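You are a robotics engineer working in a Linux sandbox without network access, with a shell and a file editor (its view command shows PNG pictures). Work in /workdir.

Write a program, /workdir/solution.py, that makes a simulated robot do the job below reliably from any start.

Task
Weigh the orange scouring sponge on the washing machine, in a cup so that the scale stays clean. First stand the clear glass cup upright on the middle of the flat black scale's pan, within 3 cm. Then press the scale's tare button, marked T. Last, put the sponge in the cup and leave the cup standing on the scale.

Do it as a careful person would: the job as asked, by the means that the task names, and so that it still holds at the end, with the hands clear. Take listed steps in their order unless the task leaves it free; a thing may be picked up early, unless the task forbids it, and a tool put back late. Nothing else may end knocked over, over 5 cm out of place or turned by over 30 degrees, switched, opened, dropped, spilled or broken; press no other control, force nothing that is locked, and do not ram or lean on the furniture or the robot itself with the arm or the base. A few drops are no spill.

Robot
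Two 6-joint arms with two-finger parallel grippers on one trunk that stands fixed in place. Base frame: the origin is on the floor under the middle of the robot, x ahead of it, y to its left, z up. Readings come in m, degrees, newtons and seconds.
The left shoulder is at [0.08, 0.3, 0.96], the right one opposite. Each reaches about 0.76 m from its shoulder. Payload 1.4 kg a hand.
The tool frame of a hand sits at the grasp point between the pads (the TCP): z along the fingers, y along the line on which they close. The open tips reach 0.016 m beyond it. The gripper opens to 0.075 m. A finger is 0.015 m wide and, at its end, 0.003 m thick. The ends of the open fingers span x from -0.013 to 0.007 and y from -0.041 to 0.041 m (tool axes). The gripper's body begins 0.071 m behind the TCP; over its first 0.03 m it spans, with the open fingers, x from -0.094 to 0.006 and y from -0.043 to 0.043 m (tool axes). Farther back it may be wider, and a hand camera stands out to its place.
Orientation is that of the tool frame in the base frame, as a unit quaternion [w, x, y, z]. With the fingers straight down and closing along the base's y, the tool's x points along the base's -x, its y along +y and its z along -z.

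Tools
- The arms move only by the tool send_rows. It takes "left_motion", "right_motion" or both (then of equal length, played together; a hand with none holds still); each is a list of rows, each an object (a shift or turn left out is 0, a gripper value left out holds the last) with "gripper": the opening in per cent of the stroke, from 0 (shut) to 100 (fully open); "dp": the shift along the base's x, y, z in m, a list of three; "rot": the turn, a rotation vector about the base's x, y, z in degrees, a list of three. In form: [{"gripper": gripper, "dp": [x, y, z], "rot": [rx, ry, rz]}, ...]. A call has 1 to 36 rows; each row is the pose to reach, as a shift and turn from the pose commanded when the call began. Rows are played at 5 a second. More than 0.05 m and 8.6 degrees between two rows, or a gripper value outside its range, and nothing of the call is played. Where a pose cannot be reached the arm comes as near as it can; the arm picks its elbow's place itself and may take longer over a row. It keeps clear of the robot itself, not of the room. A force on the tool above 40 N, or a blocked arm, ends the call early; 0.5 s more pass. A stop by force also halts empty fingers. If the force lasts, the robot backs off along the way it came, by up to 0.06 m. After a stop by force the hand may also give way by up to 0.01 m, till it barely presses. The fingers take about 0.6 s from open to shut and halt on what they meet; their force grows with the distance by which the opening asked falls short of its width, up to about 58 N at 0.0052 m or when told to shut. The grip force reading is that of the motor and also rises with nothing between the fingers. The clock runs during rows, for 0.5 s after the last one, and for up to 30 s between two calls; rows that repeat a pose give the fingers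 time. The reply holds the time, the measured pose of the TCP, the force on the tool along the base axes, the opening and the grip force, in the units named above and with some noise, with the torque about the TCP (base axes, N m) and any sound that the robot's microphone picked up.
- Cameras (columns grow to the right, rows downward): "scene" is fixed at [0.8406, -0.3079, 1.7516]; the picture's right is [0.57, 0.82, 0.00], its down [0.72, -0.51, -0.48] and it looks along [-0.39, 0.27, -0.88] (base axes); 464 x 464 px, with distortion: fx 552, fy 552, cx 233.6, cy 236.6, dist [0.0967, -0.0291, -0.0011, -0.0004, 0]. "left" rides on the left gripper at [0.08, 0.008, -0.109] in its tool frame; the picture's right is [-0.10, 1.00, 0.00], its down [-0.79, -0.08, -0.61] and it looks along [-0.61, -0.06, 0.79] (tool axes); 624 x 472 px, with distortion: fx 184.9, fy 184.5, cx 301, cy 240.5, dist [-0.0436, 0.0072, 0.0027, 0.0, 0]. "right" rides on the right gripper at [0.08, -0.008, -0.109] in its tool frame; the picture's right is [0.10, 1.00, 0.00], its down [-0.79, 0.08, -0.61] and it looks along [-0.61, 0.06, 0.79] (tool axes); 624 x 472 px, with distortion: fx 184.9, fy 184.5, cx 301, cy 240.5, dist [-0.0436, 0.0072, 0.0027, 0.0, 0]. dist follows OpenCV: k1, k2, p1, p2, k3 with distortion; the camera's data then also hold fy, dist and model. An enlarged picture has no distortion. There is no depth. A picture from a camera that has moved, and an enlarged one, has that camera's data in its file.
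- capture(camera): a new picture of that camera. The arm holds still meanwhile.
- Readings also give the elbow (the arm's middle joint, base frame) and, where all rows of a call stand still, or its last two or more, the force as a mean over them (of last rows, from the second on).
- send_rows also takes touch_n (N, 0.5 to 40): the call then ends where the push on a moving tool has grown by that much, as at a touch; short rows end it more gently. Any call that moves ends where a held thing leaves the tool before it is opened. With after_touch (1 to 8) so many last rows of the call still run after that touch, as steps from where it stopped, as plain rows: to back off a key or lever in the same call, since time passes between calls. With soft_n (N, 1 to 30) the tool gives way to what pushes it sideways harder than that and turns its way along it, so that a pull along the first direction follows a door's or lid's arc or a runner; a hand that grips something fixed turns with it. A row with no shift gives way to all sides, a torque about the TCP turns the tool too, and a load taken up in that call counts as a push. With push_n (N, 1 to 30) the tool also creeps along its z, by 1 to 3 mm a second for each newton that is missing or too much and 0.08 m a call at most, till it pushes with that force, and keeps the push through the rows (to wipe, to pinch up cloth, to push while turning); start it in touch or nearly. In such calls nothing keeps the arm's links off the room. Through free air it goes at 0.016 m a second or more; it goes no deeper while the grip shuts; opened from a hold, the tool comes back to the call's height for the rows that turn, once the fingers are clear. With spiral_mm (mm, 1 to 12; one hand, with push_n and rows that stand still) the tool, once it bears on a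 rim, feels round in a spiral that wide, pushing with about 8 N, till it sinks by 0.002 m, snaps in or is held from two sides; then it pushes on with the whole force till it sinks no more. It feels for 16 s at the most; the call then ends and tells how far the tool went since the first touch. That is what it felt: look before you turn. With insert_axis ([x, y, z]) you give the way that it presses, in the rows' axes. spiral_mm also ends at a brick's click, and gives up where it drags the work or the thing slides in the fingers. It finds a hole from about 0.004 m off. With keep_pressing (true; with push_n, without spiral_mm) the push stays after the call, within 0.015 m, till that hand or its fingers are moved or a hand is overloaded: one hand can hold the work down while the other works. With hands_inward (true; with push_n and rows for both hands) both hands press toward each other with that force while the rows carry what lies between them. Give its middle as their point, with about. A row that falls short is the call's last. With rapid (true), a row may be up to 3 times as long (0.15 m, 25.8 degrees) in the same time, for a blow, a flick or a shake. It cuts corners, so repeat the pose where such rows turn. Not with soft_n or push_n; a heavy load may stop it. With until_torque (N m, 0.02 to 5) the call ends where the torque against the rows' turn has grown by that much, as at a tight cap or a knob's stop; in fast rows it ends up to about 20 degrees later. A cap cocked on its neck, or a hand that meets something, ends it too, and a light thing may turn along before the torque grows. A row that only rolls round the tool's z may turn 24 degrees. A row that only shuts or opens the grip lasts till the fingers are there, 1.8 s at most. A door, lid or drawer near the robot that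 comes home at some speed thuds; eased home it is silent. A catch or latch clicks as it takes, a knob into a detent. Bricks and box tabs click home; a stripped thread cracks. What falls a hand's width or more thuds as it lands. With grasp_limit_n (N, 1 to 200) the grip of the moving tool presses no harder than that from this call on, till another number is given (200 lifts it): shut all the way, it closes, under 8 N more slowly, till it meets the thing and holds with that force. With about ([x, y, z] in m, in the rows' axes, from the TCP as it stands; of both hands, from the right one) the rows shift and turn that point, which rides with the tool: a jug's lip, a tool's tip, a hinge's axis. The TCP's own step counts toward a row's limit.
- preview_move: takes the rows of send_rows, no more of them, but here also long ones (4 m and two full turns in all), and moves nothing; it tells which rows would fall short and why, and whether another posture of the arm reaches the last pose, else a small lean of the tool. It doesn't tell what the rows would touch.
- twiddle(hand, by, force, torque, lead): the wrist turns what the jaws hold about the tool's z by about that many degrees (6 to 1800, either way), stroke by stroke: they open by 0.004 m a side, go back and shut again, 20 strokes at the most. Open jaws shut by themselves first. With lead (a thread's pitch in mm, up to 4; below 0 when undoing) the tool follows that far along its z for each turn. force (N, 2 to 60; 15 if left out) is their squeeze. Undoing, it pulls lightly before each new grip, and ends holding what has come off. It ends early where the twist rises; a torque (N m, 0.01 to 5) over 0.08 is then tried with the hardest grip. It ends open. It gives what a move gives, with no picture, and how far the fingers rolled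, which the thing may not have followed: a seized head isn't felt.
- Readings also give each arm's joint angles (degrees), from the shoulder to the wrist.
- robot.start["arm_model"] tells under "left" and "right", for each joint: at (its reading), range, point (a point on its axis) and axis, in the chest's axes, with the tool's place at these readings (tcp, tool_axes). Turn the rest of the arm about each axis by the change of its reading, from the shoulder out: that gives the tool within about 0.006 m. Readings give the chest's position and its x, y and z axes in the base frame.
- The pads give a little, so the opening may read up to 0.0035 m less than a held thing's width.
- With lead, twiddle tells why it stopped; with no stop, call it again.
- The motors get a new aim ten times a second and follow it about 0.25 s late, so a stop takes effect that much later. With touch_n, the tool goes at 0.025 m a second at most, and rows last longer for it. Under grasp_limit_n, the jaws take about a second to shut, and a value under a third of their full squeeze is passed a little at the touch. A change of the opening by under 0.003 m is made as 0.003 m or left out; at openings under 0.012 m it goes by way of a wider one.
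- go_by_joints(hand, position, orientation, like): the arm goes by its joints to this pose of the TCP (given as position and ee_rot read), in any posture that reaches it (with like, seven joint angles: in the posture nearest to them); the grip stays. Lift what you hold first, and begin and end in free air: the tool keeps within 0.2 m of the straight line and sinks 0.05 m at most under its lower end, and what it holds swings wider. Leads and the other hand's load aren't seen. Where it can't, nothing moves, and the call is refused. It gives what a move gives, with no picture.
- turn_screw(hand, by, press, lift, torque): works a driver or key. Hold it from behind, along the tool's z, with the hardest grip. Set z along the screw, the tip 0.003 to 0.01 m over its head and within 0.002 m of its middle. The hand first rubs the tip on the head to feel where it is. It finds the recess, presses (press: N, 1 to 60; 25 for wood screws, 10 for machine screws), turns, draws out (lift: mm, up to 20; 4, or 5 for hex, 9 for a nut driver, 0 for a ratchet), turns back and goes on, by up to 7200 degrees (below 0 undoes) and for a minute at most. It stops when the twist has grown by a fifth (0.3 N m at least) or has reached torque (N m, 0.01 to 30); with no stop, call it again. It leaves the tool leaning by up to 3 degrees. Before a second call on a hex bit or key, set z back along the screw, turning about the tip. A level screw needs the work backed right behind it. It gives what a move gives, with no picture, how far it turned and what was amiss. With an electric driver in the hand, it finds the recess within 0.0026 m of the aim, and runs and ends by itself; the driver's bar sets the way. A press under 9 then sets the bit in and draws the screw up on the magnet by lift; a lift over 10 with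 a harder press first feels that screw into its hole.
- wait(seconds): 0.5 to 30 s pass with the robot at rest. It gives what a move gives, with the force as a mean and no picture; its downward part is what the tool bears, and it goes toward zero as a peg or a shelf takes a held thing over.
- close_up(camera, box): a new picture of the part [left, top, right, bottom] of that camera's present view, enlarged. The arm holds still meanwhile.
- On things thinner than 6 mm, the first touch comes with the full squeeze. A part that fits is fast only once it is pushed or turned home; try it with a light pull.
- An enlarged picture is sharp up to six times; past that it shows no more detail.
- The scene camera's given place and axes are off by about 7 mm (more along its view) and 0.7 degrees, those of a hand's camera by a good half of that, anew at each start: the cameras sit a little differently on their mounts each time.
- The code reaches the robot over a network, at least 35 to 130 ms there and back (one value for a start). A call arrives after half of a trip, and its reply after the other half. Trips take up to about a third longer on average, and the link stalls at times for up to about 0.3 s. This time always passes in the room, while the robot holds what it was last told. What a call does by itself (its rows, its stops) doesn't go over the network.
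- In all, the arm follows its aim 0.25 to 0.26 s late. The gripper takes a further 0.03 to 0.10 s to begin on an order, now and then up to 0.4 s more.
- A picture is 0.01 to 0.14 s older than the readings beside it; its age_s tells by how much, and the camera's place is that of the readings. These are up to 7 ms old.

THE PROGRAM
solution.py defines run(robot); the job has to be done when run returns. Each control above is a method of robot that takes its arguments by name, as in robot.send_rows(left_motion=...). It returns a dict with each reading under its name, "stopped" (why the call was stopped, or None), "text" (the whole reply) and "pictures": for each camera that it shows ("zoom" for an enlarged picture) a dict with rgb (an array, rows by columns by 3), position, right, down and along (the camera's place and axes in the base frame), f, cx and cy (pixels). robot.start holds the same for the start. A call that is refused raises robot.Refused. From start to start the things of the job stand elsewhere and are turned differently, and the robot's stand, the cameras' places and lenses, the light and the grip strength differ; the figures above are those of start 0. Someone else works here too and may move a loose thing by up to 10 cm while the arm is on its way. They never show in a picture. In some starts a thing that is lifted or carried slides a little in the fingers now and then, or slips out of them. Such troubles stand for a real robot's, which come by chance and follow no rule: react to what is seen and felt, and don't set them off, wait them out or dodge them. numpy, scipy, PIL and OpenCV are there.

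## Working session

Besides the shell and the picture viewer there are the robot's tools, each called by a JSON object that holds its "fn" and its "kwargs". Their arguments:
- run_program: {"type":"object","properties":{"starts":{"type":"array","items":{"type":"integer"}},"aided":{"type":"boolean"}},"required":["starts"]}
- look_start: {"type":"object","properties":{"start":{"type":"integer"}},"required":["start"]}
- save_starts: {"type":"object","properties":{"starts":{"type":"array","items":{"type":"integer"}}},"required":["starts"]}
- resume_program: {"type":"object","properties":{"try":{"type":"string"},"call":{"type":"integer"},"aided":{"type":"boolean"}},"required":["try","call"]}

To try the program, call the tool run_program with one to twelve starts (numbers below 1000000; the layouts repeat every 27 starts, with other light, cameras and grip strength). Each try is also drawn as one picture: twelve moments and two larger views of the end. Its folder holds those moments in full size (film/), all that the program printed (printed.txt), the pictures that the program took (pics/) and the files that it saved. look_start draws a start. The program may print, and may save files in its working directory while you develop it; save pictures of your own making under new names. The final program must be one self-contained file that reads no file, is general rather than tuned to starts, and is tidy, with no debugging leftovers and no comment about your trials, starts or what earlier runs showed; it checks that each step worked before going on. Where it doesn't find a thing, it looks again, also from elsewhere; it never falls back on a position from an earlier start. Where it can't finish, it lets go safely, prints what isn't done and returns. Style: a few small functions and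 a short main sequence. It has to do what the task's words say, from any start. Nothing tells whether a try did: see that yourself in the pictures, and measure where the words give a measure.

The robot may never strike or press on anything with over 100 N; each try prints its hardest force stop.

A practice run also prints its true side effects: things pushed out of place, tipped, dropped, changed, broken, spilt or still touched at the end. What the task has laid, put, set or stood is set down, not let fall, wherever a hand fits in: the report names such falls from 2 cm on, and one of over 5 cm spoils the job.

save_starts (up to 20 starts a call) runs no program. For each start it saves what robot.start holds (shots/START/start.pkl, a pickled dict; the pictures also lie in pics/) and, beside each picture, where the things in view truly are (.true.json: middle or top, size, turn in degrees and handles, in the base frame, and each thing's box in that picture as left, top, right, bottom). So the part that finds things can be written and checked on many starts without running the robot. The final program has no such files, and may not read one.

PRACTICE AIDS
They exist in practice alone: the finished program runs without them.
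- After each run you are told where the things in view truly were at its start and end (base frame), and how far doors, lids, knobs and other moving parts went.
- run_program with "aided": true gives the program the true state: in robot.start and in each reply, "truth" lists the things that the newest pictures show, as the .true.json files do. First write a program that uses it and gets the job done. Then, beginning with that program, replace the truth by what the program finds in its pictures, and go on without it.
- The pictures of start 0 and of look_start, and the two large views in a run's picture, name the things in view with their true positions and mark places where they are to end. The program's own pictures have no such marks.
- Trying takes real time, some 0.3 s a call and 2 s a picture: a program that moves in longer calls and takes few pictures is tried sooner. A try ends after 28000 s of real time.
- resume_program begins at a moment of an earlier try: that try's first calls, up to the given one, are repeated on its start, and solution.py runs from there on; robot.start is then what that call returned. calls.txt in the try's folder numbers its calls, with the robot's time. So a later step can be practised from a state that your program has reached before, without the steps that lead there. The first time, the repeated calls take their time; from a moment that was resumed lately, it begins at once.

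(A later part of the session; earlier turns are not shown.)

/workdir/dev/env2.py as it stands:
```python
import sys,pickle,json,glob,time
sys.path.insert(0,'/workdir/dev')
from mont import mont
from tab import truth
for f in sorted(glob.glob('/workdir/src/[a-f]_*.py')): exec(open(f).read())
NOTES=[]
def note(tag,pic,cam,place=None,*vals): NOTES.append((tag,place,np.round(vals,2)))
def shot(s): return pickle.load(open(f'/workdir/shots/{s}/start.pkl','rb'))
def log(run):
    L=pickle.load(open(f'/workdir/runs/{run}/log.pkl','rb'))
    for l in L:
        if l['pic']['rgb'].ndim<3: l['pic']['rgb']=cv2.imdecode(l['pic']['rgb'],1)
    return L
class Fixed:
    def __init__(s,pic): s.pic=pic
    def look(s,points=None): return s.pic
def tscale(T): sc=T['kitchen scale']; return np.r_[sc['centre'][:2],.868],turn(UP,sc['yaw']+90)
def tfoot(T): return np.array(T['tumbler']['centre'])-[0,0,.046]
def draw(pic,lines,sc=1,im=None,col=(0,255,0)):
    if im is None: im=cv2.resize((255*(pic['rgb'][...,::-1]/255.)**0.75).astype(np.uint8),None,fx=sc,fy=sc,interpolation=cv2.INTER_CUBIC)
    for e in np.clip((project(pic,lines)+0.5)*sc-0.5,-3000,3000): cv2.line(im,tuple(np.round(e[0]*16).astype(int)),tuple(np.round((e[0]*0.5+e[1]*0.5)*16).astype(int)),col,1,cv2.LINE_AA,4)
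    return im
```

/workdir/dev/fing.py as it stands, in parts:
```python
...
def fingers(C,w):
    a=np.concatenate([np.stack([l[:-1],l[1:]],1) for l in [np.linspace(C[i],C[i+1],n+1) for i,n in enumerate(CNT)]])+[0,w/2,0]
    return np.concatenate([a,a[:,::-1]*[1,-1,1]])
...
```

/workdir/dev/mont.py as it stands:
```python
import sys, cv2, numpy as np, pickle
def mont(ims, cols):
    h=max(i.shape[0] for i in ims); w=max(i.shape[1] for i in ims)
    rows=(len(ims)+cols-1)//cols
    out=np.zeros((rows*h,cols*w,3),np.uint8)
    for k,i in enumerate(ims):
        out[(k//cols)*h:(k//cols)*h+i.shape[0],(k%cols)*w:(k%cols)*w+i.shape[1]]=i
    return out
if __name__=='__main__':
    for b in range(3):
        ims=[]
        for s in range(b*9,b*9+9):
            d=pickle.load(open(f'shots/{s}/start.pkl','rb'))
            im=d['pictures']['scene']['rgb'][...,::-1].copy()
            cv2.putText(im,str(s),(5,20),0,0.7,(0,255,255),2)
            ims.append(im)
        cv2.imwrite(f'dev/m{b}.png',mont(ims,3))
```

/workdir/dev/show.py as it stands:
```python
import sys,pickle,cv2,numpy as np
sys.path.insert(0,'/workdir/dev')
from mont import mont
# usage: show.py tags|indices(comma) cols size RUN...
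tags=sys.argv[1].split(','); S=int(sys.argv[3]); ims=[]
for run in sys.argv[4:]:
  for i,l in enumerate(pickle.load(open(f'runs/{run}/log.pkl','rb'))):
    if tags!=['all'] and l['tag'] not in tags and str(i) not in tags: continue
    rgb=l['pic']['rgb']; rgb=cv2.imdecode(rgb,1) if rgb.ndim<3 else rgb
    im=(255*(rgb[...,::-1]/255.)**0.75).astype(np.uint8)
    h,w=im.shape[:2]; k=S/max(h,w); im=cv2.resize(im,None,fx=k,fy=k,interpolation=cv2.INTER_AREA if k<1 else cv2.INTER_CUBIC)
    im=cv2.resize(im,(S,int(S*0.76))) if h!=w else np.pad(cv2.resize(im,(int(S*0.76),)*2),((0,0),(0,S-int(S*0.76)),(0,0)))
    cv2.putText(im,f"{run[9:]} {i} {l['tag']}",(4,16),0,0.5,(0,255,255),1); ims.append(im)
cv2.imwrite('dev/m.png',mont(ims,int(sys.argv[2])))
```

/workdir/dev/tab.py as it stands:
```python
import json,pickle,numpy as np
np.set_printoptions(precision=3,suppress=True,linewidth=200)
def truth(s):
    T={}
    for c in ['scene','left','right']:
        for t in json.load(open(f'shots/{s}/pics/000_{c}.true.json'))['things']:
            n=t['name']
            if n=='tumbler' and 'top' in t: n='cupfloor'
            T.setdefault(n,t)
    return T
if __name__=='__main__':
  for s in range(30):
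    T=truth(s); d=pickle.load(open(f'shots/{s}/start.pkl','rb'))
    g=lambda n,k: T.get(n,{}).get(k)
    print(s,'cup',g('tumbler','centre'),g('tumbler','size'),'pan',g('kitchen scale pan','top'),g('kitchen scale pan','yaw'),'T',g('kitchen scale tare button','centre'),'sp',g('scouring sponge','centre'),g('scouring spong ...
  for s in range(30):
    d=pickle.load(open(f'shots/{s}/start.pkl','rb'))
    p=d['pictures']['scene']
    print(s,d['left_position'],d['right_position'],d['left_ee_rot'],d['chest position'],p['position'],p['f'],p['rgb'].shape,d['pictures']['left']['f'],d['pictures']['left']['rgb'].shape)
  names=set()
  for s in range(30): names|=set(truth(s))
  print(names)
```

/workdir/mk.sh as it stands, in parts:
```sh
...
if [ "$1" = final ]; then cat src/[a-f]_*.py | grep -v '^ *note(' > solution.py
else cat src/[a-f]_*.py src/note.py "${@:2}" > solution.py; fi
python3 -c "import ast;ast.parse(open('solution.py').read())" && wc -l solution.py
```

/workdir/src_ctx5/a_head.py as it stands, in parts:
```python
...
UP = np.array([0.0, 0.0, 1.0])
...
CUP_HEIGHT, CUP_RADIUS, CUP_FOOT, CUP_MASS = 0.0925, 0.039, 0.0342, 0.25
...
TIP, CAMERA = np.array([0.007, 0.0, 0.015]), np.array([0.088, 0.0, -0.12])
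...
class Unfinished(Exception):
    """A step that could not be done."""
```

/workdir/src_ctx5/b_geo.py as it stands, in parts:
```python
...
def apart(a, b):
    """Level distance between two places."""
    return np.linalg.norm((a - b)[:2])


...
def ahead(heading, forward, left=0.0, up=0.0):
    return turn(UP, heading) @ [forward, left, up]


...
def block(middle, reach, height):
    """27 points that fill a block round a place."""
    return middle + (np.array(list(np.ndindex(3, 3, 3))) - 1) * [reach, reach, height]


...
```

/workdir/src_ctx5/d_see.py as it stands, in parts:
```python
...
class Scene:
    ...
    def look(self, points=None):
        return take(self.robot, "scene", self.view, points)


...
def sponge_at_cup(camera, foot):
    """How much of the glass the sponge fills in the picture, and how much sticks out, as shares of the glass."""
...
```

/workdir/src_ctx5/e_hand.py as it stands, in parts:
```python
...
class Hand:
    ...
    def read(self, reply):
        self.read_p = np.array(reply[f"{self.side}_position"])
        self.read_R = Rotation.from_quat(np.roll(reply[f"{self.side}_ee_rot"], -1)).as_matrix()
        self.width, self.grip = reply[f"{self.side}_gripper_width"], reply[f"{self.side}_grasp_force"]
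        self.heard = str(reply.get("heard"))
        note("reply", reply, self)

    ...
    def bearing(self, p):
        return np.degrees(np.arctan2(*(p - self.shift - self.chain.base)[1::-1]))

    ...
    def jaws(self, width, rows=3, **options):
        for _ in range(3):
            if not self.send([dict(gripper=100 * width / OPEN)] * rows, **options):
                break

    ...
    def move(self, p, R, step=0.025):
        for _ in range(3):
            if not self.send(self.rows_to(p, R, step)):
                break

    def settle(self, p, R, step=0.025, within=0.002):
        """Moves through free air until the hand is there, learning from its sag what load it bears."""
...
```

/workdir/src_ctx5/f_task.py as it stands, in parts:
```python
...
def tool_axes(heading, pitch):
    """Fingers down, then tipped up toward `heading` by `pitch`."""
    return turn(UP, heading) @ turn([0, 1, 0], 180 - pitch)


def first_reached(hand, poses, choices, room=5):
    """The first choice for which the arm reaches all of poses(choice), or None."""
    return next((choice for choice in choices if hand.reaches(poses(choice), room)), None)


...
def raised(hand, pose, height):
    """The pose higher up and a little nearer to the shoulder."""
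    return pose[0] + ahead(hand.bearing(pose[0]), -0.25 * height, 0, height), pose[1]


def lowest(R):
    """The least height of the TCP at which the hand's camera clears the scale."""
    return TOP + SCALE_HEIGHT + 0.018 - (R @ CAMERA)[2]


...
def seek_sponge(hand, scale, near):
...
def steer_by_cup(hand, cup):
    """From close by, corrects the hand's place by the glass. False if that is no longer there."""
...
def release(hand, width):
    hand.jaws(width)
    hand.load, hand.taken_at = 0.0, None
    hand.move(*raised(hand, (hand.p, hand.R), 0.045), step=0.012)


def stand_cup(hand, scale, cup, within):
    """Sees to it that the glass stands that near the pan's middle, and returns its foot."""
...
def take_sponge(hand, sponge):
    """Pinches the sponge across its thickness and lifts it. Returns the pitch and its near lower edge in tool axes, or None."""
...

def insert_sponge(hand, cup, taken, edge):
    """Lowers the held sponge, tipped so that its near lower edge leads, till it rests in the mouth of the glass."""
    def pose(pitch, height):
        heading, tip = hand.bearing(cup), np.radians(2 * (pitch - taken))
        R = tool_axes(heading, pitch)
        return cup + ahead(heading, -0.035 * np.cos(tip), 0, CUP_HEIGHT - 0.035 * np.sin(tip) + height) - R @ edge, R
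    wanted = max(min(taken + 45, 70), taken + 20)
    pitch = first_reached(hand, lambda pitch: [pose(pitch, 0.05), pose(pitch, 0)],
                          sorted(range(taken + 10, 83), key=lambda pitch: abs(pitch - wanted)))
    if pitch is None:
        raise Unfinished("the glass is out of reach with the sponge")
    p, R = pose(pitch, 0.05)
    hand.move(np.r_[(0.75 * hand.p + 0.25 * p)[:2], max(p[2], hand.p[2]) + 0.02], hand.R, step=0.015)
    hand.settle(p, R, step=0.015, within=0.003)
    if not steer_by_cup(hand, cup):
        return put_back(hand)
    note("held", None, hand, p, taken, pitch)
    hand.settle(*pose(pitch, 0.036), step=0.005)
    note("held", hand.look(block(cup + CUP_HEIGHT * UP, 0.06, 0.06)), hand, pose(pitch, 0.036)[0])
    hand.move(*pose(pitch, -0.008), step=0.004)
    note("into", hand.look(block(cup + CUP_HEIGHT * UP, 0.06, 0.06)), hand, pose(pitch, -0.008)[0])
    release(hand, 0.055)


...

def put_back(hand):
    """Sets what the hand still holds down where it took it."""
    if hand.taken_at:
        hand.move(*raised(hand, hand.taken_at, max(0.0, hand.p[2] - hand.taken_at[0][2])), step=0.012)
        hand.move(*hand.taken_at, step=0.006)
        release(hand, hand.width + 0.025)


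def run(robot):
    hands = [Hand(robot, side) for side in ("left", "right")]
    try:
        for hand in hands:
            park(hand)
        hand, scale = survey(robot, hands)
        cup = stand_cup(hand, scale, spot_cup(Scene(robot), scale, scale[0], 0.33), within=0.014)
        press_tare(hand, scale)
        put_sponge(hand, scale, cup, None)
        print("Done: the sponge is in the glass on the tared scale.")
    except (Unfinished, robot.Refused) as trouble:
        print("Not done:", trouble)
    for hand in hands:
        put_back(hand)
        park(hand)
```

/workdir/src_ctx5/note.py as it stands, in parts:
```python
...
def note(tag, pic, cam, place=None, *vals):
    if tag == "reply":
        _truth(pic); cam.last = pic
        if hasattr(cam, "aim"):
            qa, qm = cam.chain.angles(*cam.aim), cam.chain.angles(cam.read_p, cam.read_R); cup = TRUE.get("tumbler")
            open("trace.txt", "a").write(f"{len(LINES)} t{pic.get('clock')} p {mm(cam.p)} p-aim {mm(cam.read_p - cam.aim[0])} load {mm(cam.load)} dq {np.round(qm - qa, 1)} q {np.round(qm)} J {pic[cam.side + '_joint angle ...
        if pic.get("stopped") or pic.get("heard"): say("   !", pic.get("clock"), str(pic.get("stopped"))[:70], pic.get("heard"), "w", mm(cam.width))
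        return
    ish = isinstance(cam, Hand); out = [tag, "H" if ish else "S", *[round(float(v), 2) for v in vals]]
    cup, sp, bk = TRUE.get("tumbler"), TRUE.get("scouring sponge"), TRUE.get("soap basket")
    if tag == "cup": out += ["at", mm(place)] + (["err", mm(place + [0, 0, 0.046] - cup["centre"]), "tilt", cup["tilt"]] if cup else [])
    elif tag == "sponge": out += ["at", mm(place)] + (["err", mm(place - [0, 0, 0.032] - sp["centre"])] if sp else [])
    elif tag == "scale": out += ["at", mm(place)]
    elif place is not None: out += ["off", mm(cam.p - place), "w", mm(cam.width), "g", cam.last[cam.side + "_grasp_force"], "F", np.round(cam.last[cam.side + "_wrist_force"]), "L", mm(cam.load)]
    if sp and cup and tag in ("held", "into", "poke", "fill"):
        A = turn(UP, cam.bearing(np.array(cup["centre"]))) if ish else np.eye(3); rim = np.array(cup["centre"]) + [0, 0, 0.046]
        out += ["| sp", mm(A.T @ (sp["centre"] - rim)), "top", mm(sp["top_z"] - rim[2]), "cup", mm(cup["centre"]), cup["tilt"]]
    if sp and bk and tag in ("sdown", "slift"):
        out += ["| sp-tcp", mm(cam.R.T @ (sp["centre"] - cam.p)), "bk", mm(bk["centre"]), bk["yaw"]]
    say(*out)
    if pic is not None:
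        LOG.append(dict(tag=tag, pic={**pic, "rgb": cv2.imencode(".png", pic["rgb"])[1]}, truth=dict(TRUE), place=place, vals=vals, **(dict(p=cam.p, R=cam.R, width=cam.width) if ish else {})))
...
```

```bash
cd /workdir && python3 - <<'E'
s=open('src/f_task.py').read()
a=s.index('def insert_sponge'); b=s.index('def put_back')
new='''def mouth_pose(cup, heading, pitch, forward, up):
    """The TCP that far beyond the middle of the glass's mouth, and that high over it."""
    return cup + ahead(heading, forward, 0, CUP_HEIGHT + up), tool_axes(heading, pitch)


def insert_sponge(hand, cup, heading, taken, edge):
    """Lowers the held sponge, tipped so that its near lower edge leads, till it rests cornerwise in the glass's mouth."""
    def pose(pitch, height):
        tip = np.radians(2 * (pitch - taken))
        p, R = mouth_pose(cup, heading, pitch, -0.035 * np.cos(tip), height - 0.035 * np.sin(tip))
        return p - R @ edge, R
    wanted = min(taken + 45, 84)
    pitch = first_reached(hand, lambda pitch: [pose(pitch, 0.05), pose(pitch, 0)],
                          sorted(range(taken + 10, 86), key=lambda pitch: abs(pitch - wanted)))
    if pitch is None:
        raise Unfinished("the glass is out of reach with the sponge")
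    p, R = pose(pitch, 0.05)
    hand.move(np.r_[(0.75 * hand.p + 0.25 * p)[:2], max(p[2], hand.p[2]) + 0.02], hand.R, step=0.015)
    hand.settle(p, R, step=0.015, within=0.003)
    if not steer_by_cup(hand, cup):
        return put_back(hand)
    note("held", None, hand, p, taken, pitch)
    hand.settle(*pose(pitch, 0.036), step=0.005)
    note("held", hand.look(block(cup + CUP_HEIGHT * UP, 0.06, 0.06)), hand, pose(pitch, 0.036)[0])
    hand.move(*pose(pitch, -0.008), step=0.004)
    note("into", hand.look(block(cup + CUP_HEIGHT * UP, 0.06, 0.06)), hand, pose(pitch, -0.008)[0])
    release(hand, 0.055)


def turn_sponge(hand, cup, heading):
    """Takes a new grip on the sponge that rests cornerwise in the glass's mouth, turns it onto its end and lowers it in."""
    def grip(pitch, up=0.0):
        return mouth_pose(cup, heading, pitch, 0.017, 0.026 + up)

    def turned(by, depth):
        """The sponge's end is over the middle of the mouth, its lowest edge that deep in it."""
        cos, sin = np.cos(np.radians(43 + by)), np.sin(np.radians(43 + by))
        p, R = mouth_pose(cup, heading, pitch + by, 0.002 + 0.054 * cos, 0.054 * sin + 0.03 * cos - depth)
        return np.r_[p[:2], max(p[2], lowest(R) + 0.008)], R
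    pitch = first_reached(hand, lambda pitch: [grip(pitch), grip(pitch, 0.03)], range(25, 66)) or 66
    by = min(47, 90 - pitch)
    hand.jaws(0.066)
    hand.settle(*raised(hand, grip(pitch), 0.055), within=0.003)
    if not steer_by_cup(hand, cup):
        return
    hand.move(*grip(pitch), step=0.008)
    note("turn", hand.look(block(cup + CUP_HEIGHT * UP, 0.06, 0.06)), hand, grip(pitch)[0], pitch, by)
    hand.jaws(0.018, grasp_limit_n=200)
    hand.move(*turned(17, 0.008), step=0.006)
    note("turn", hand.look(block(cup + CUP_HEIGHT * UP, 0.06, 0.06)), hand, turned(17, 0.008)[0])
    hand.move(*turned(by, -0.002), step=0.006)
    note("turn", None, hand, turned(by, -0.002)[0])
    steer_by_cup(hand, cup)
    hand.settle(*turned(by, 0), step=0.005)
    note("turn", hand.look(block(cup + CUP_HEIGHT * UP, 0.06, 0.06)), hand, turned(by, 0)[0])
    hand.move(*turned(by, 0.042), step=0.004)
    note("turn", hand.look(block(cup + CUP_HEIGHT * UP, 0.06, 0.06)), hand, turned(by, 0.042)[0])
    release(hand, 0.05)


def push_sponge(hand, cup, heading):
    """Presses the sponge farther down into the glass with the sides of the fingers."""
    def pose(up):
        p, R = mouth_pose(cup, heading, 65, 0.008, up)
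        return p - R @ TIP, R
    hand.settle(*pose(0.055), within=0.003)
    hand.jaws(0.016)
    if steer_by_cup(hand, cup):
        hand.move(*pose(0.035), step=0.005)
        hand.load = -0.3
        hand.move(*pose(-0.006), step=0.004)
        note("poke", hand.look(block(cup + CUP_HEIGHT * UP, 0.06, 0.06)), hand, pose(-0.006)[0])
        hand.load = 0.0
        hand.move(*pose(0.055), step=0.012)


def put_sponge(hand, scale, cup):
    """Sees to it that the sponge is down in the glass, and the glass still on the middle of the pan."""
    near, heading = None, hand.bearing(cup)
    for _ in range(10):
        cup = stand_cup(hand, scale, cup, within=0.024)
        filled, out = sponge_at_cup(hand, cup)
        if filled < 0.12:
            sponge = seek_sponge(hand, scale, near)
            near, grip = sponge[0], take_sponge(hand, sponge)
            heading = max(hand.bearing(cup) + np.array([-12, 12]), key=lambda way: apart(cup - ahead(way, 0.12), near))
            if grip:
                insert_sponge(hand, cup, heading, *grip)
        elif out > 0.09:
            turn_sponge(hand, cup, heading)
        elif out > 0.02:
            push_sponge(hand, cup, heading)
        else:
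            return
    raise Unfinished("the sponge is not down in the glass")


'''
s=s[:a]+new+s[b:]
s=s.replace("put_sponge(hand, scale, cup, None)","put_sponge(hand, scale, cup)")
open('src/f_task.py','w').write(s)
n=open('src/note.py').read().replace('("held", "into", "poke", "fill")','("held", "into", "poke", "fill", "turn")')
open('src/note.py','w').write(n)
E
bash mk.sh dbg
```

```text
954 solution.py
```

{"fn": "run_program", "kwargs": {"starts": [3,14,20], "aided": true}}

```text
start 3: the program ran to its end; ended at 155 s after 111 calls; force stops 0; side effects: none; picture: runs/028_start3/film.png
truly, at the start (base frame, m): tumbler middle [0.59, 0.507, 0.896], turned 142.0 degrees; kitchen scale pan top [0.528, 0.32, 0.868], turned -90.0 degrees; kitchen scale tare button middle [0.424, 0.265, 0.869], slid to -0.0 (shut 0.0, open 0.002); scouring sponge middle [0.534, 0.173, 0.884]; tumbler top [0.59, 0.507, 0.862], turned 142.0 degrees; washing machine programme dial middle [0.349, 0.305, 0.768], turned to 0.0 degrees (shut 0.0, open 300.0); kitchen scale middle [0.51, 0.32, 0.859], turned -90.0 degrees; detergent drawer middle [0.407, 0.503, 0.767], slid to -0.0 (shut 0.0, open 0.13); soap basket middle [0.535, 0.172, 0.88], turned -78.0 degrees; washing machine start button middle [0.353, 0.055, 0.776], slid to -0.0 (shut 0.0, open 0.004); hand soap bottle middle [0.58, 0.072, 0.922], turned -90.0 degrees; hand soap pump middle [0.58, 0.054, 1.025], slid to -0.0 (shut 0.0, open 0.013); washing powder box middle [0.667, 0.078, 0.956], turned -90.0 degrees; washing machine door middle [0.346, 0.304, 0.455], turned to -0.0 degrees (shut 0.0, open 92.0)
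truly, at the end (base frame, m): tumbler middle [0.545, 0.316, 0.914], turned 125.0 degrees; kitchen scale pan top [0.528, 0.32, 0.868], turned -90.0 degrees; kitchen scale tare button middle [0.424, 0.265, 0.869], slid to -0.0 (shut 0.0, open 0.002); scouring sponge middle [0.544, 0.316, 0.924]; tumbler top [0.545, 0.316, 0.88], turned 125.0 degrees; washing machine programme dial middle [0.349, 0.305, 0.768], turned to 0.0 degrees (shut 0.0, open 300.0); kitchen scale middle [0.51, 0.32, 0.859], turned -90.0 degrees; soap basket middle [0.535, 0.172, 0.88], turned -78.0 degrees; detergent drawer middle [0.407, 0.503, 0.767], slid to -0.0 (shut 0.0, open 0.13); washing machine start button middle [0.353, 0.055, 0.776], slid to -0.0 (shut 0.0, open 0.004); hand soap pump middle [0.58, 0.054, 1.025], slid to -0.0 (shut 0.0, open 0.013); hand soap bottle middle [0.58, 0.072, 0.922], turned -90.0 degrees; washing powder box middle [0.667, 0.078, 0.956], turned -90.0 degrees
truly, parts that move: kitchen scale tare button slides from 0 (shut) to 2 (open) mm: -0 at the start, -0 to 2 on the way, -0 at the end; washing machine programme dial turns from 0 (shut) to 300 (open) degrees: 0 at the start, 0 to 0 on the way, 0 at the end; detergent drawer slides from 0 (shut) to 130 (open) mm: -0 at the start, -0 to -0 on the way, -0 at the end; washing machine start button slides from 0 (shut) to 4 (open) mm: -0 at the start, -0 to -0 on the way, -0 at the end; hand soap pump slides from 0 (shut) to 13 (open) mm: -0 at the start, -0 to -0 on the way, -0 at the end; washing machine door turns from 0 (shut) to 92 (open) degrees: -0 at the start, -0 to -0 on the way, -0 at the end
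Done: the sponge is in the glass on the tared scale.

start 14: the program ran to its end; ended at 191 s after 129 calls; force stops 0; side effects: none; picture: runs/028_start14/film.png
truly, at the start (base frame, m): tumbler middle [0.623, 0.391, 0.896], turned -64.0 degrees; kitchen scale pan top [0.678, 0.17, 0.868], turned -90.0 degrees; kitchen scale tare button middle [0.574, 0.115, 0.869], slid to -0.0 (shut 0.0, open 0.002); scouring sponge middle [0.684, 0.023, 0.884]; tumbler top [0.623, 0.391, 0.862], turned -64.0 degrees; detergent drawer middle [0.557, 0.353, 0.767], slid to -0.0 (shut 0.0, open 0.13); washing machine programme dial middle [0.499, 0.155, 0.768], turned to 0.0 degrees (shut 0.0, open 300.0); washing machine start button middle [0.503, -0.095, 0.776], slid to -0.0 (shut 0.0, open 0.004); kitchen scale middle [0.66, 0.17, 0.859], turned -90.0 degrees; soap basket middle [0.685, 0.022, 0.88], turned -78.0 degrees; hand soap bottle middle [0.73, -0.078, 0.922], turned -90.0 degrees; hand soap pump middle [0.73, -0.096, 1.025], slid to -0.0 (shut 0.0, open 0.013)
truly, at the end (base frame, m): tumbler middle [0.675, 0.175, 0.914], turned -78.0 degrees; kitchen scale pan top [0.678, 0.17, 0.868], turned -90.0 degrees; kitchen scale tare button middle [0.574, 0.115, 0.869], slid to -0.0 (shut 0.0, open 0.002); scouring sponge middle [0.675, 0.175, 0.924]; tumbler top [0.675, 0.175, 0.88], turned -78.0 degrees; washing machine programme dial middle [0.499, 0.155, 0.768], turned to 0.0 degrees (shut 0.0, open 300.0); washing machine start button middle [0.503, -0.095, 0.776], slid to -0.0 (shut 0.0, open 0.004); detergent drawer middle [0.557, 0.353, 0.767], slid to -0.0 (shut 0.0, open 0.13)
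truly, parts that move: kitchen scale tare button slides from 0 (shut) to 2 (open) mm: -0 at the start, -0 to 1.2 on the way, -0 at the end; detergent drawer slides from 0 (shut) to 130 (open) mm: -0 at the start, -0 to -0 on the way, -0 at the end; washing machine programme dial turns from 0 (shut) to 300 (open) degrees: 0 at the start, 0 to 0 on the way, 0 at the end; washing machine start button slides from 0 (shut) to 4 (open) mm: -0 at the start, -0 to -0 on the way, -0 at the end; hand soap pump slides from 0 (shut) to 13 (open) mm: -0 at the start, -0 to -0 on the way, -0 at the end; washing machine door turns from 0 (shut) to 92 (open) degrees: -0 at the start, -0 to -0 on the way, -0 at the end
Done: the sponge is in the glass on the tared scale.

start 20: the program ran to its end; ended at 149 s after 104 calls; force stops 0; side effects: none; picture: runs/028_start20/film.png
truly, at the start (base frame, m): tumbler middle [0.687, 0.018, 0.896], turned 176.0 degrees; kitchen scale pan top [0.6, -0.147, 0.868], turned -135.0 degrees; kitchen scale tare button middle [0.487, -0.112, 0.869], slid to -0.0 (shut 0.0, open 0.002); scouring sponge middle [0.5, -0.255, 0.884]; tumbler top [0.687, 0.018, 0.862], turned 176.0 degrees; hand soap bottle middle [0.461, -0.359, 0.922], turned -135.0 degrees; soap basket middle [0.5, -0.257, 0.88], turned -123.0 degrees; hand soap pump middle [0.448, -0.372, 1.025], slid to -0.0 (shut 0.0, open 0.013); washing powder box middle [0.527, -0.416, 0.956], turned -135.0 degrees; kitchen scale middle [0.587, -0.134, 0.859], turned -135.0 degrees; washing machine programme dial middle [0.463, -0.031, 0.768], turned to 0.0 degrees (shut 0.0, open 300.0); rag box middle [0.693, -0.46, 0.951], turned -135.0 degrees; detergent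 drawer middle [0.644, 0.068, 0.767], slid to -0.0 (shut 0.0, open 0.13)
truly, at the end (base frame, m): tumbler middle [0.602, -0.149, 0.914], turned 162.0 degrees; kitchen scale pan top [0.6, -0.147, 0.868], turned -135.0 degrees; kitchen scale tare button middle [0.487, -0.112, 0.869], slid to -0.0 (shut 0.0, open 0.002); scouring sponge middle [0.602, -0.148, 0.921]; tumbler top [0.602, -0.149, 0.88], turned 162.0 degrees; hand soap pump middle [0.448, -0.372, 1.025], slid to -0.0 (shut 0.0, open 0.013); hand soap bottle middle [0.461, -0.359, 0.922], turned -135.0 degrees; washing machine start button middle [0.288, -0.211, 0.776], slid to -0.0 (shut 0.0, open 0.004); soap basket middle [0.5, -0.257, 0.88], turned -123.0 degrees; washing powder box middle [0.527, -0.416, 0.956], turned -135.0 degrees; kitchen scale middle [0.587, -0.134, 0.859], turned -135.0 degrees; washing machine programme dial middle [0.463, -0.031, 0.768], turned to 0.0 degrees (shut 0.0, open 300.0)
truly, parts that move: kitchen scale tare button slides from 0 (shut) to 2 (open) mm: -0 at the start, -0 to 2 on the way, -0 at the end; hand soap pump slides from 0 (shut) to 13 (open) mm: -0 at the start, -0 to -0 on the way, -0 at the end; washing machine programme dial turns from 0 (shut) to 300 (open) degrees: 0 at the start, 0 to 0 on the way, 0 at the end; detergent drawer slides from 0 (shut) to 130 (open) mm: -0 at the start, -0 to -0 on the way, -0 at the end; washing machine door turns from 0 (shut) to 92 (open) degrees: -0 at the start, -0 to -0 on the way, -0 at the end; washing machine start button slides from 0 (shut) to 4 (open) mm: -0 at the start, -0 to -0 on the way, -0 at the end
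Done: the sponge is in the glass on the tared scale.
```

```bash
cd /workdir && cp -r src src_028 && for s in 3 14 20; do echo == $s; cat runs/028_start$s/notes.txt | cut -c1-170; done
```

```text
== 3
scale S 0.59 0.86 at 480,308,868
mount H 0.89 -2.03 0.27 2.76
locate H 0.94 162.0 33.3 10.97 -2.52 1.0 -0.29 -2.59
cups S 0.49 0.39 0.39
cup S 0.65 106.0 at 560,499,843 err -30,-8,-7 tilt 0
cup H 0.69 106.0 at 560,497,853 err -30,-10,3 tilt 0
cup H 0.16 106.0 at 570,464,856 err -107,-11,6 tilt 0
cup H 0.11 106.0 at 568,501,862 err -109,26,12 tilt 0
cups H 0.53 0.25 0.17
cup H 0.69 106.0 at 647,465,854 err -30,-10,4 tilt 0
cup H 0.66 106.0 at 645,462,855 err -32,-13,5 tilt 0
rim H 48.0 off 0,3,-1 w 6 g 27.7 F [7. 1. 3.] L 1
lift H off 0,-1,-2 w 6 g 27.7 F [ 2.  1. -2.] L 250
carry H off -1,-1,-1 w 6 g 27.6 F [-1.  1. -2.] L 250
locate H 0.86 76.0 2.08 0.67 1.8 0.03 -0.35 0.07
cup H 0.41 106.0 at 497,301,880 err -30,-11,0 tilt 4
down H off 2,0,1 w 6 g 27.8 F [-1. -0. -2.] L 250
down H off 2,0,1 w 6 g 28.3 F [ 0.  0. -0.] L 0
locate H 0.88 162.0 -3.08 0.45 -1.78 0.09 0.09 0.09
cup H 0.62 106.0 at 502,307,872 err -31,-10,4 tilt 0
locate H 0.81 162.0 0.26 0.73 1.52 -0.49 0.04 -0.15
   ! 69.9 None click w 0
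press H 30.0 off 1,0,-1 w 0 g 11.0 F [0. 0. 4.] L 26
locate H 0.9 147.0 -0.86 0.28 -1.89 0.14 -0.11 0.15
cup H 0.6 106.0 at 502,305,869 err -31,-12,1 tilt 0
fill H 0.0 0.0 | sp -7,-144,-76 top -46 cup 533,317,914 0
sponge S 0.89 0.87 at 507,163,914 err -27,-10,-2
sponge H 1.84 1.0 at 509,159,913 err -25,-14,-3
sponge H 2.04 0.95 at 505,158,915 err -29,-15,-1
sentry H 18.0 off -1,1,0 w 55 g 0.2 F [-12.   3.  -4.] L 26
sdown H 18.0 62.43 off -2,1,-3 w 55 g 0.1 F [-4.  0. -2.] L 26 | sp-tcp 2,32,23 bk 535,172,880 -78.0
side S
sgrip H off 0,0,-1 w 20 g 9.2 F [-4.  1.  0.] L 26
slift H | sp-tcp 1,32,25 bk 535,172,880 -78.0
cup H 0.58 77.0 at 500,307,872 err -33,-10,4 tilt 0
held H 18.0 63.0 off 1,-3,-1 w 20 g 9.8 F [ 0. -1.  1.] L 26 | sp -4,-1,66 top 111 cup 533,317,914 0
held H off 0,0,0 w 20 g 9.5 F [ 0. -1.  1.] L 35 | sp -6,2,53 top 98 cup 533,317,914 0
into H off 4,0,4 w 20 g 9.3 F [ 0. -0. -2.] L 35 | sp -1,2,14 top 59 cup 533,317,914 0
locate H 0.75 147.0 2.31 -2.87 -2.06 -0.06 -0.1 -0.05
cup H 0.53 106.0 at 502,306,873 err -31,-11,5 tilt 0
fill H 0.28 0.13 | sp 3,1,13 top 59 cup 533,317,914 0
cup H 0.52 106.0 at 499,308,875 err -34,-9,7 tilt 0
turn H 25.0 47.0 off -2,-1,-1 w 66 g 0.1 F [-5. -0. -2.] L 0 | sp 3,1,13 top 59 cup 533,317,914 0
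turn H off -2,0,-2 w 20 g 10.6 F [-8. -1. -6.] L 0 | sp 17,-3,37 top 83 cup 533,317,914 0
turn H off -2,0,-2 w 20 g 9.3 F [-2. -0.  1.] L 0 | sp -1,2,40 top 77 cup 533,317,914 0
cup H 0.47 74.0 at 514,302,867 err -19,-15,-1 tilt 0
turn H off 0,0,-1 w 20 g 10.2 F [ 3. -0.  0.] L 0 | sp 14,-2,32 top 68 cup 533,317,915 1
turn H off -3,0,-7 w 20 g 10.7 F [-1. -0. -3.] L 0 | sp 0,-2,-15 top 21 cup 545,316,914 0
locate H 0.67 147.0 -10.37 2.66 4.74 0.22 0.04 -0.14
cup H 0.63 106.0 at 515,305,871 err -30,-11,3 tilt 0
fill H 0.34 0.0 | sp -1,0,-36 top -1 cup 545,316,914 0
== 14
scale S 0.53 0.7 at 680,196,868
mount H 0.92 -0.91 -1.83 2.96
locate H 0.99 162.0 -16.06 -29.25 5.69 -3.94 -2.13 2.39
cups S 0.42 0.31 0.29
cup S 0.68 106.0 at 644,420,855 err 21,29,5 tilt 0
locate H 0.83 143.0 -2.87 4.79 1.76 0.77 -0.13 0.21
cup H 0.71 106.0 at 643,421,850 err 20,30,0 tilt 0
cup H 0.16 106.0 at 671,440,862 err 66,110,12 tilt 0
   ! 24.8 stopped in row 5 (left hand): the arm was blocked; the commanded pose  None w 34
locate H 0.83 113.0 0.46 -3.11 -0.4 -0.21 -0.01 -0.22
cup H 0.19 106.0 at 635,430,841 err 30,100,-9 tilt 0
cups H 0.64 0.41 0.23
cup H 0.71 106.0 at 622,359,854 err 17,29,4 tilt 0
cup H 0.71 106.0 at 624,357,850 err 19,27,0 tilt 0
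rim H 45.0 off -2,5,-1 w 6 g 22.7 F [-1. -0.  1.] L 21
lift H off -1,4,0 w 6 g 22.9 F [ 4.  1. -1.] L 248
carry H off -2,2,-1 w 6 g 23.0 F [-6.  2. -4.] L 248
locate H 0.86 79.0 5.38 0.86 7.69 -0.27 -0.24 -0.26
cup H 0.48 106.0 at 690,193,874 err 18,26,1 tilt 3
down H off -3,4,3 w 6 g 22.8 F [ 8. -2. -1.] L 248
down H off -7,7,-2 w 6 g 22.7 F [-4.  1. -1.] L 0
locate H 0.81 107.0 -5.33 2.34 -4.81 -0.18 0.22 0.06
cup H 0.67 106.0 at 694,202,870 err 20,27,2 tilt 0
locate H 0.87 162.0 0.62 -1.21 0.37 -0.1 0.21 0.06
   ! 76.8 None click w 0
press H 31.0 off -1,5,-1 w 0 g 43.5 F [-6.  2.  2.] L 51
locate H 0.83 86.0 -0.3 1.91 0.56 0.05 -0.26 -0.03
cup H 0.66 106.0 at 693,200,868 err 19,25,0 tilt 0
fill H 0.0 0.0 | sp 45,-146,-76 top -46 cup 674,175,914 0
sponge S 1.58 1.0 at 703,39,916 err 19,16,0
sponge H 1.77 1.0 at 711,44,913 err 27,21,-3
sponge H 1.83 1.0 at 706,47,915 err 22,24,-1
sentry H 62.0 off 0,4,6 w 60 g 0.0 F [-0.  0.  1.] L -50
sdown H 62.0 54.81 off -2,5,4 w 60 g 0.1 F [ 5. -0.  1.] L -50 | sp-tcp 18,-43,24 bk 695,16,880 -78.0
side S
sgrip H off -2,4,4 w 19 g 7.6 F [-8.  2. -1.] L -50
slift H | sp-tcp 20,-36,26 bk 693,20,880 -78.0
cup H 0.64 48.0 at 692,201,868 err 17,26,0 tilt 0
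held H 62.0 84.0 off -1,3,1 w 19 g 7.9 F [ 7. -0.  1.] L -9 | sp 5,1,76 top 116 cup 675,175,914 0
held H off -2,4,3 w 19 g 7.2 F [ 2. -0. -2.] L 3 | sp 3,1,64 top 104 cup 675,175,914 0
into H off -4,6,-1 w 19 g 7.8 F [ 2. -1. -1.] L 3 | sp 1,0,17 top 57 cup 675,175,914 0
locate H 0.88 81.0 3.98 -3.11 0.89 -0.14 -0.04 -0.12
cup H 0.56 106.0 at 694,202,869 err 19,27,1 tilt 0
fill H 0.23 0.17 | sp -2,-1,13 top 56 cup 675,175,914 0
cup H 0.57 81.0 at 695,201,870 err 20,26,2 tilt 0
turn H 54.0 36.0 off -2,5,-1 w 66 g 0.1 F [-9.  1. -4.] L 20 | sp -2,-1,13 top 56 cup 675,175,914 0
turn H off -3,4,-2 w 20 g 9.2 F [-2.  1. -0.] L 20 | sp 15,-2,34 top 80 cup 675,175,914 0
turn H off -2,4,-1 w 20 g 9.5 F [ 2.  1. -1.] L 20 | sp 6,1,38 top 81 cup 675,175,914 0
cup H 0.3 57.0 at 665,208,886 err -10,33,18 tilt 0
turn H off -2,5,-2 w 20 g 9.4 F [ 2. -1. -0.] L 9 | sp 7,2,36 top 78 cup 675,175,914 0
turn H off -3,5,6 w 20 g 9.4 F [ 1. -0. -1.] L 9 | sp 6,1,5 top 47 cup 675,175,914 0
locate H 0.74 100.0 -3.29 1.21 0.06 0.22 0.03 0.11
cup H 0.64 106.0 at 695,201,868 err 20,26,0 tilt 0
fill H 0.36 0.0 | sp 0,0,-36 top 0 cup 675,175,914 0
== 20
scale S 0.48 0.8 at 601,-139,868
mount H 1.0 -0.72 -1.13 1.0
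locate H 0.85 162.0 -12.62 3.69 -2.47 2.21 1.55 1.03
cups S 0.56 0.39 0.26
cup S 0.65 106.0 at 707,20,841 err 20,2,-9 tilt 0
locate H 1.0 67.0 0.39 0.03 2.47 0.01 -0.36 0.1
cup H 0.66 106.0 at 701,15,851 err 14,-3,1 tilt 0
cup H 0.58 106.0 at 702,12,851 err 15,-6,1 tilt 0
rim H 64.0 off -1,1,-1 w 10 g 28.6 F [-9. -3. -1.] L -28
lift H off 0,0,-3 w 10 g 24.8 F [-3. -1. -2.] L 250
carry H off 2,0,3 w 10 g 24.7 F [ 4.  1. -1.] L 284
locate H 0.66 77.0 -2.34 4.04 0.97 -0.56 -0.17 -0.5
cup H 0.35 106.0 at 629,-161,884 err 19,-6,-1 tilt 6
down H off 2,0,3 w 9 g 24.1 F [-4. -1. -3.] L 284
down H off 1,-1,2 w 9 g 23.9 F [1. 0. 0.] L 0
locate H 0.8 143.0 0.97 0.11 -3.35 0.45 0.34 -0.04
cup H 0.67 106.0 at 615,-155,870 err 15,-7,2 tilt 0
locate H 0.8 162.0 0.23 -0.84 2.1 0.49 0.34 0.13
   ! 59.7 None click w 0
press H 30.0 off -3,0,-2 w 0 g 2.5 F [-2. -0.  3.] L -8
locate H 0.77 140.0 -0.35 0.01 -1.36 -0.47 -0.2 -0.19
cup H 0.64 106.0 at 613,-153,870 err 13,-5,2 tilt 0
fill H 0.0 0.0 | sp -125,-76,-76 top -46 cup 600,-148,914 0
sponge S 1.79 1.0 at 514,-256,907 err 14,-1,-9
sponge H 1.91 0.99 at 517,-259,909 err 17,-4,-7
sponge H 1.91 0.97 at 514,-258,911 err 14,-3,-5
sentry H 10.0 off -1,-1,-1 w 55 g 0.0 F [-9. -2. -2.] L 26
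sdown H 10.0 -52.01 off -2,-2,-4 w 55 g 0.0 F [-1.  0. -2.] L 26 | sp-tcp 9,11,16 bk 500,-257,880 -123.0
side S
sgrip H off -2,-1,-4 w 19 g 12.2 F [ 0. -1. -1.] L 26
slift H | sp-tcp 8,11,16 bk 500,-257,880 -123.0
cup H 0.64 97.0 at 615,-155,869 err 15,-7,1 tilt 0
held H 10.0 55.0 off -4,2,1 w 19 g 12.1 F [-1. -0. -0.] L 26 | sp -4,1,65 top 111 cup 600,-148,914 0
held H off 0,0,-1 w 19 g 12.2 F [-2. -1. -2.] L 37 | sp -1,-3,48 top 94 cup 600,-148,914 0
into H off 4,2,4 w 19 g 11.8 F [6. 2. 1.] L 37 | sp 4,-2,10 top 56 cup 600,-148,914 0
locate H 0.69 143.0 -2.24 2.4 1.61 -0.01 -0.08 0.01
cup H 0.56 106.0 at 614,-154,870 err 14,-6,2 tilt 0
fill H 0.2 0.13 | sp 4,-1,12 top 58 cup 600,-148,914 0
cup H 0.59 106.0 at 613,-153,870 err 13,-5,2 tilt 0
turn H 42.0 47.0 off 1,-1,3 w 66 g 0.0 F [1. 1. 1.] L 42 | sp 4,-1,12 top 58 cup 600,-148,914 0
   ! 122.8 stopped in row 3 (right hand): the held thing left the tool; the comma None w 19
turn H off -1,1,-2 w 19 g 9.8 F [-0.  0.  2.] L 42 | sp 19,-4,31 top 77 cup 600,-148,914 0
turn H off -1,0,1 w 19 g 9.4 F [-4. -2. -0.] L 42 | sp 5,-1,33 top 70 cup 600,-148,914 0
cup H 0.51 57.0 at 614,-154,870 err 14,-6,2 tilt 0
turn H off -1,0,-3 w 19 g 9.8 F [-2. -0. -1.] L 29 | sp 5,-1,29 top 65 cup 600,-148,914 0
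turn H off 0,1,-1 w 19 g 9.1 F [-1.  0. -1.] L 29 | sp 3,1,-6 top 30 cup 602,-149,914 0
locate H 0.7 143.0 -0.31 -1.11 -0.32 0.03 0.02 -0.03
cup H 0.63 106.0 at 617,-154,867 err 15,-5,-1 tilt 0
fill H 0.34 0.0 | sp 0,1,-39 top -5 cup 602,-149,914 0
```

View /workdir/runs/028_start20/film.png

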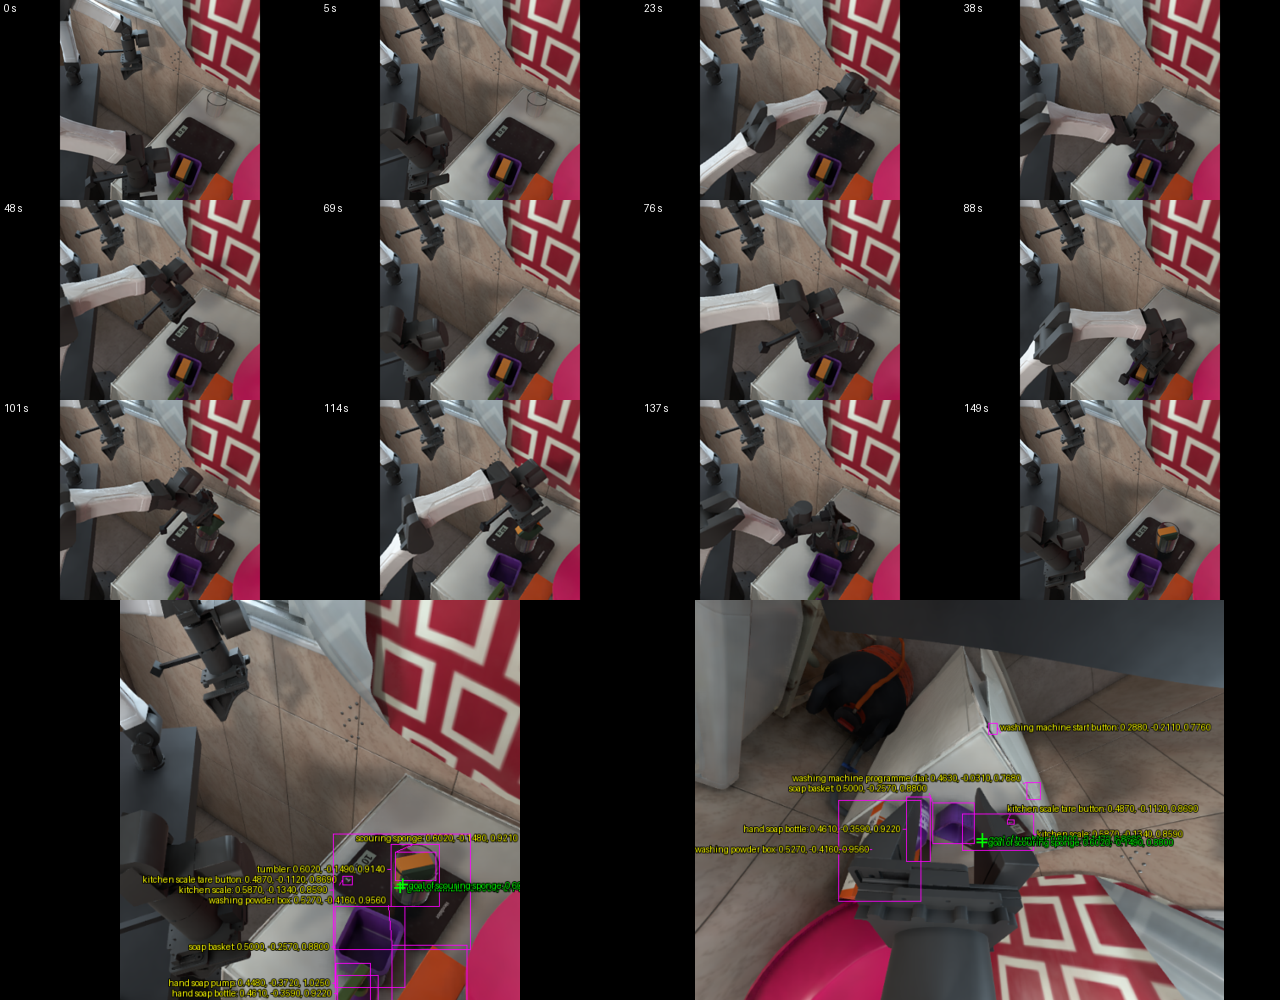

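```bash
cd /workdir && grep -n "^[5-9] " runs/028_start14/trace.txt | cut -c1-200; python3 - <<'E'
exec(open('/workdir/dev/env2.py').read())
for r in ('028_start3','028_start14','028_start20'):
    print(r,[(i,l['tag']) for i,l in enumerate(log(r))])
E
cat dev/ov.py; grep -n -i "block" runs/028_start14/*.txt | cut -c1-400
```

```text
4:5 t16.8 p 618,382,1039 p-aim 3,-33,9 load 0 dq [-3.5 -1.8  1.6 -1.1 -0.1 -0.1] q [ 7. 41. 27. 73. -2. -4.] J [-6.9, 40.9, 0.0, 39.9, 59.2, 87.9, 3.9] w 75
5:7 t18.7 p 621,378,1037 p-aim 3,-33,9 load 0 dq [-3.5 -1.6  1.2 -0.9  0.  -0.1] q [ 7. 41. 26. 73. -2. -4.] J [-6.9, 41.0, 0.0, 39.8, 59.3, 88.0, 3.8] w 34
6:7 t20.7 p 637,381,977 p-aim -1,0,-3 load 0 dq [ 0.  -0.2  1.  -0.6  0.  -0. ] q [ 6. 32. 58. 42.  2. -7.] J [-6.0, 32.3, 0.0, 72.1, 28.1, 92.1, 6.8] w 34
7:7 t22.1 p 639,381,982 p-aim 0,0,1 load 20 dq [ 0.  -0.1  0.1 -0.1  0.   0.1] q [ 6. 32. 57. 42.  2. -7.] J [-6.0, 32.2, 0.0, 71.3, 28.1, 92.1, 6.8] w 34
8:8 t24.8 p 625,380,1034 p-aim 11,-37,3 load 20 dq [ -4.1  -7.8  15.5 -13.    0.9  -1.1] q [ 7. 38. 34. 66. -0. -5.] J [-6.6, 37.6, 0.0, 47.6, 52.3, 89.6, 4.6] w 34
028_start3 [(0, 'scale'), (1, 'mount'), (2, 'locate'), (3, 'cups'), (4, 'cup'), (5, 'cup'), (6, 'cup'), (7, 'cup'), (8, 'cups'), (9, 'cup'), (10, 'cup'), (11, 'locate'), (12, 'cup'), (13, 'locate'), (14, 'cup'), (15, 'locate'), (16, 'locate'), (17, 'cup'), (18, 'fill'), (19, 'sponge'), (20, 'sponge'), (21, 'sponge'), (22, 'sentry'), (23, 'sdown'), (24, 'side'), (25, 'slift'), (26, 'cup'), (27, 'held'), (28, 'into'), (29, 'locate'), (30, 'cup'), (31, 'fill'), (32, 'cup'), (33, 'turn'), (34, 'turn'), (35, 'cup'), (36, 'turn'), (37, 'turn'), (38, 'locate'), (39, 'cup'), (40, 'fill')]
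028_start14 [(0, 'scale'), (1, 'mount'), (2, 'locate'), (3, 'cups'), (4, 'cup'), (5, 'locate'), (6, 'cup'), (7, 'cup'), (8, 'locate'), (9, 'cup'), (10, 'cups'), (11, 'cup'), (12, 'cup'), (13, 'locate'), (14, 'cup'), (15, 'locate'), (16, 'cup'), (17, 'locate'), (18, 'locate'), (19, 'cup'), (20, 'fill'), (21, 'sponge'), (22, 'sponge'), (23, 'sponge'), (24, 'sentry'), (25, 'sdown'), (26, 'side'), (27, 'slift'), (28, 'cup'), (29, 'held'), (30, 'into'), (31, 'locate'), (32, 'cup'), (33, 'fill'), (34, 'cup'), (35, 'turn'), (36, 'turn'), (37, 'cup'), (38, 'turn'), (39, 'turn'), (40, 'locate'), (41, 'cup'), (42, 'fill')]
028_start20 [(0, 'scale'), (1, 'mount'), (2, 'locate'), (3, 'cups'), (4, 'cup'), (5, 'locate'), (6, 'cup'), (7, 'cup'), (8, 'locate'), (9, 'cup'), (10, 'locate'), (11, 'cup'), (12, 'locate'), (13, 'locate'), (14, 'cup'), (15, 'fill'), (16, 'sponge'), (17, 'sponge'), (18, 'sponge'), (19, 'sentry'), (20, 'sdown'), (21, 'side'), (22, 'slift'), (23, 'cup'), (24, 'held'), (25, 'into'), (26, 'locate'), (27, 'cup'), (28, 'fill'), (29, 'cup'), (30, 'turn'), (31, 'turn'), (32, 'cup'), (33, 'turn'), (34, 'turn'), (35, 'locate'), (36, 'cup'), (37, 'fill')]
exec(open('/workdir/dev/env2.py').read())
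# usage: ov.py cols size RUN:idx,idx ...   (overlays of the fits)
S=int(sys.argv[2]); ims=[]
for a in sys.argv[3:]:
    run,idx=a.split(':'); L=log(run)
    for i,l in enumerate(L):
        if str(i) not in idx.split(',') and l['tag'] not in idx.split(','): continue
        pic=l['pic']; im=draw(pic,np.zeros((0,2,3)))
        if l['tag']=='cup': draw(pic,l['place']+cup_strokes(l['place'],pic['position']),im=im)
        if l['tag']=='sponge':
            A=turn(UP,l['truth']['soap basket']['yaw']+90); draw(pic,placed((l['place'],A),np.concatenate([rectangle(*p,.003) for p in (FOAM,PAD)])),im=im)
        h,w=im.shape[:2]; im=cv2.resize(im,(S,int(S*.76)),interpolation=cv2.INTER_AREA) if h!=w else np.pad(cv2.resize(im,(int(S*0.76),)*2,interpolation=cv2.INTER_AREA),((0,0),(0,S-int(S*0.76)),(0,0)))
        cv2.putText(im,f"{run[9:]} {i} {l['tag']} {np.round(l['vals'][:1],2)}",(4,16),0,0.5,(0,255,255),1); ims.append(im)
cv2.imwrite('/workdir/dev/m.png',mont(ims,int(sys.argv[1])))
runs/028_start14/notes.txt:9:   ! 24.8 stopped in row 5 (left hand): the arm was blocked; the commanded pose  None w 34
```

```bash
cd /workdir && python3 dev/show.py 2,5,7,8 2 620 028_start14 && ls runs/028_start14/film
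```

```text
00_0s.png
01_6s.png
02_25s.png
03_43s.png
04_61s.png
05_77s.png
06_87s.png
07_100s.png
08_116s.png
09_138s.png
10_164s.png
11_191s.png
```

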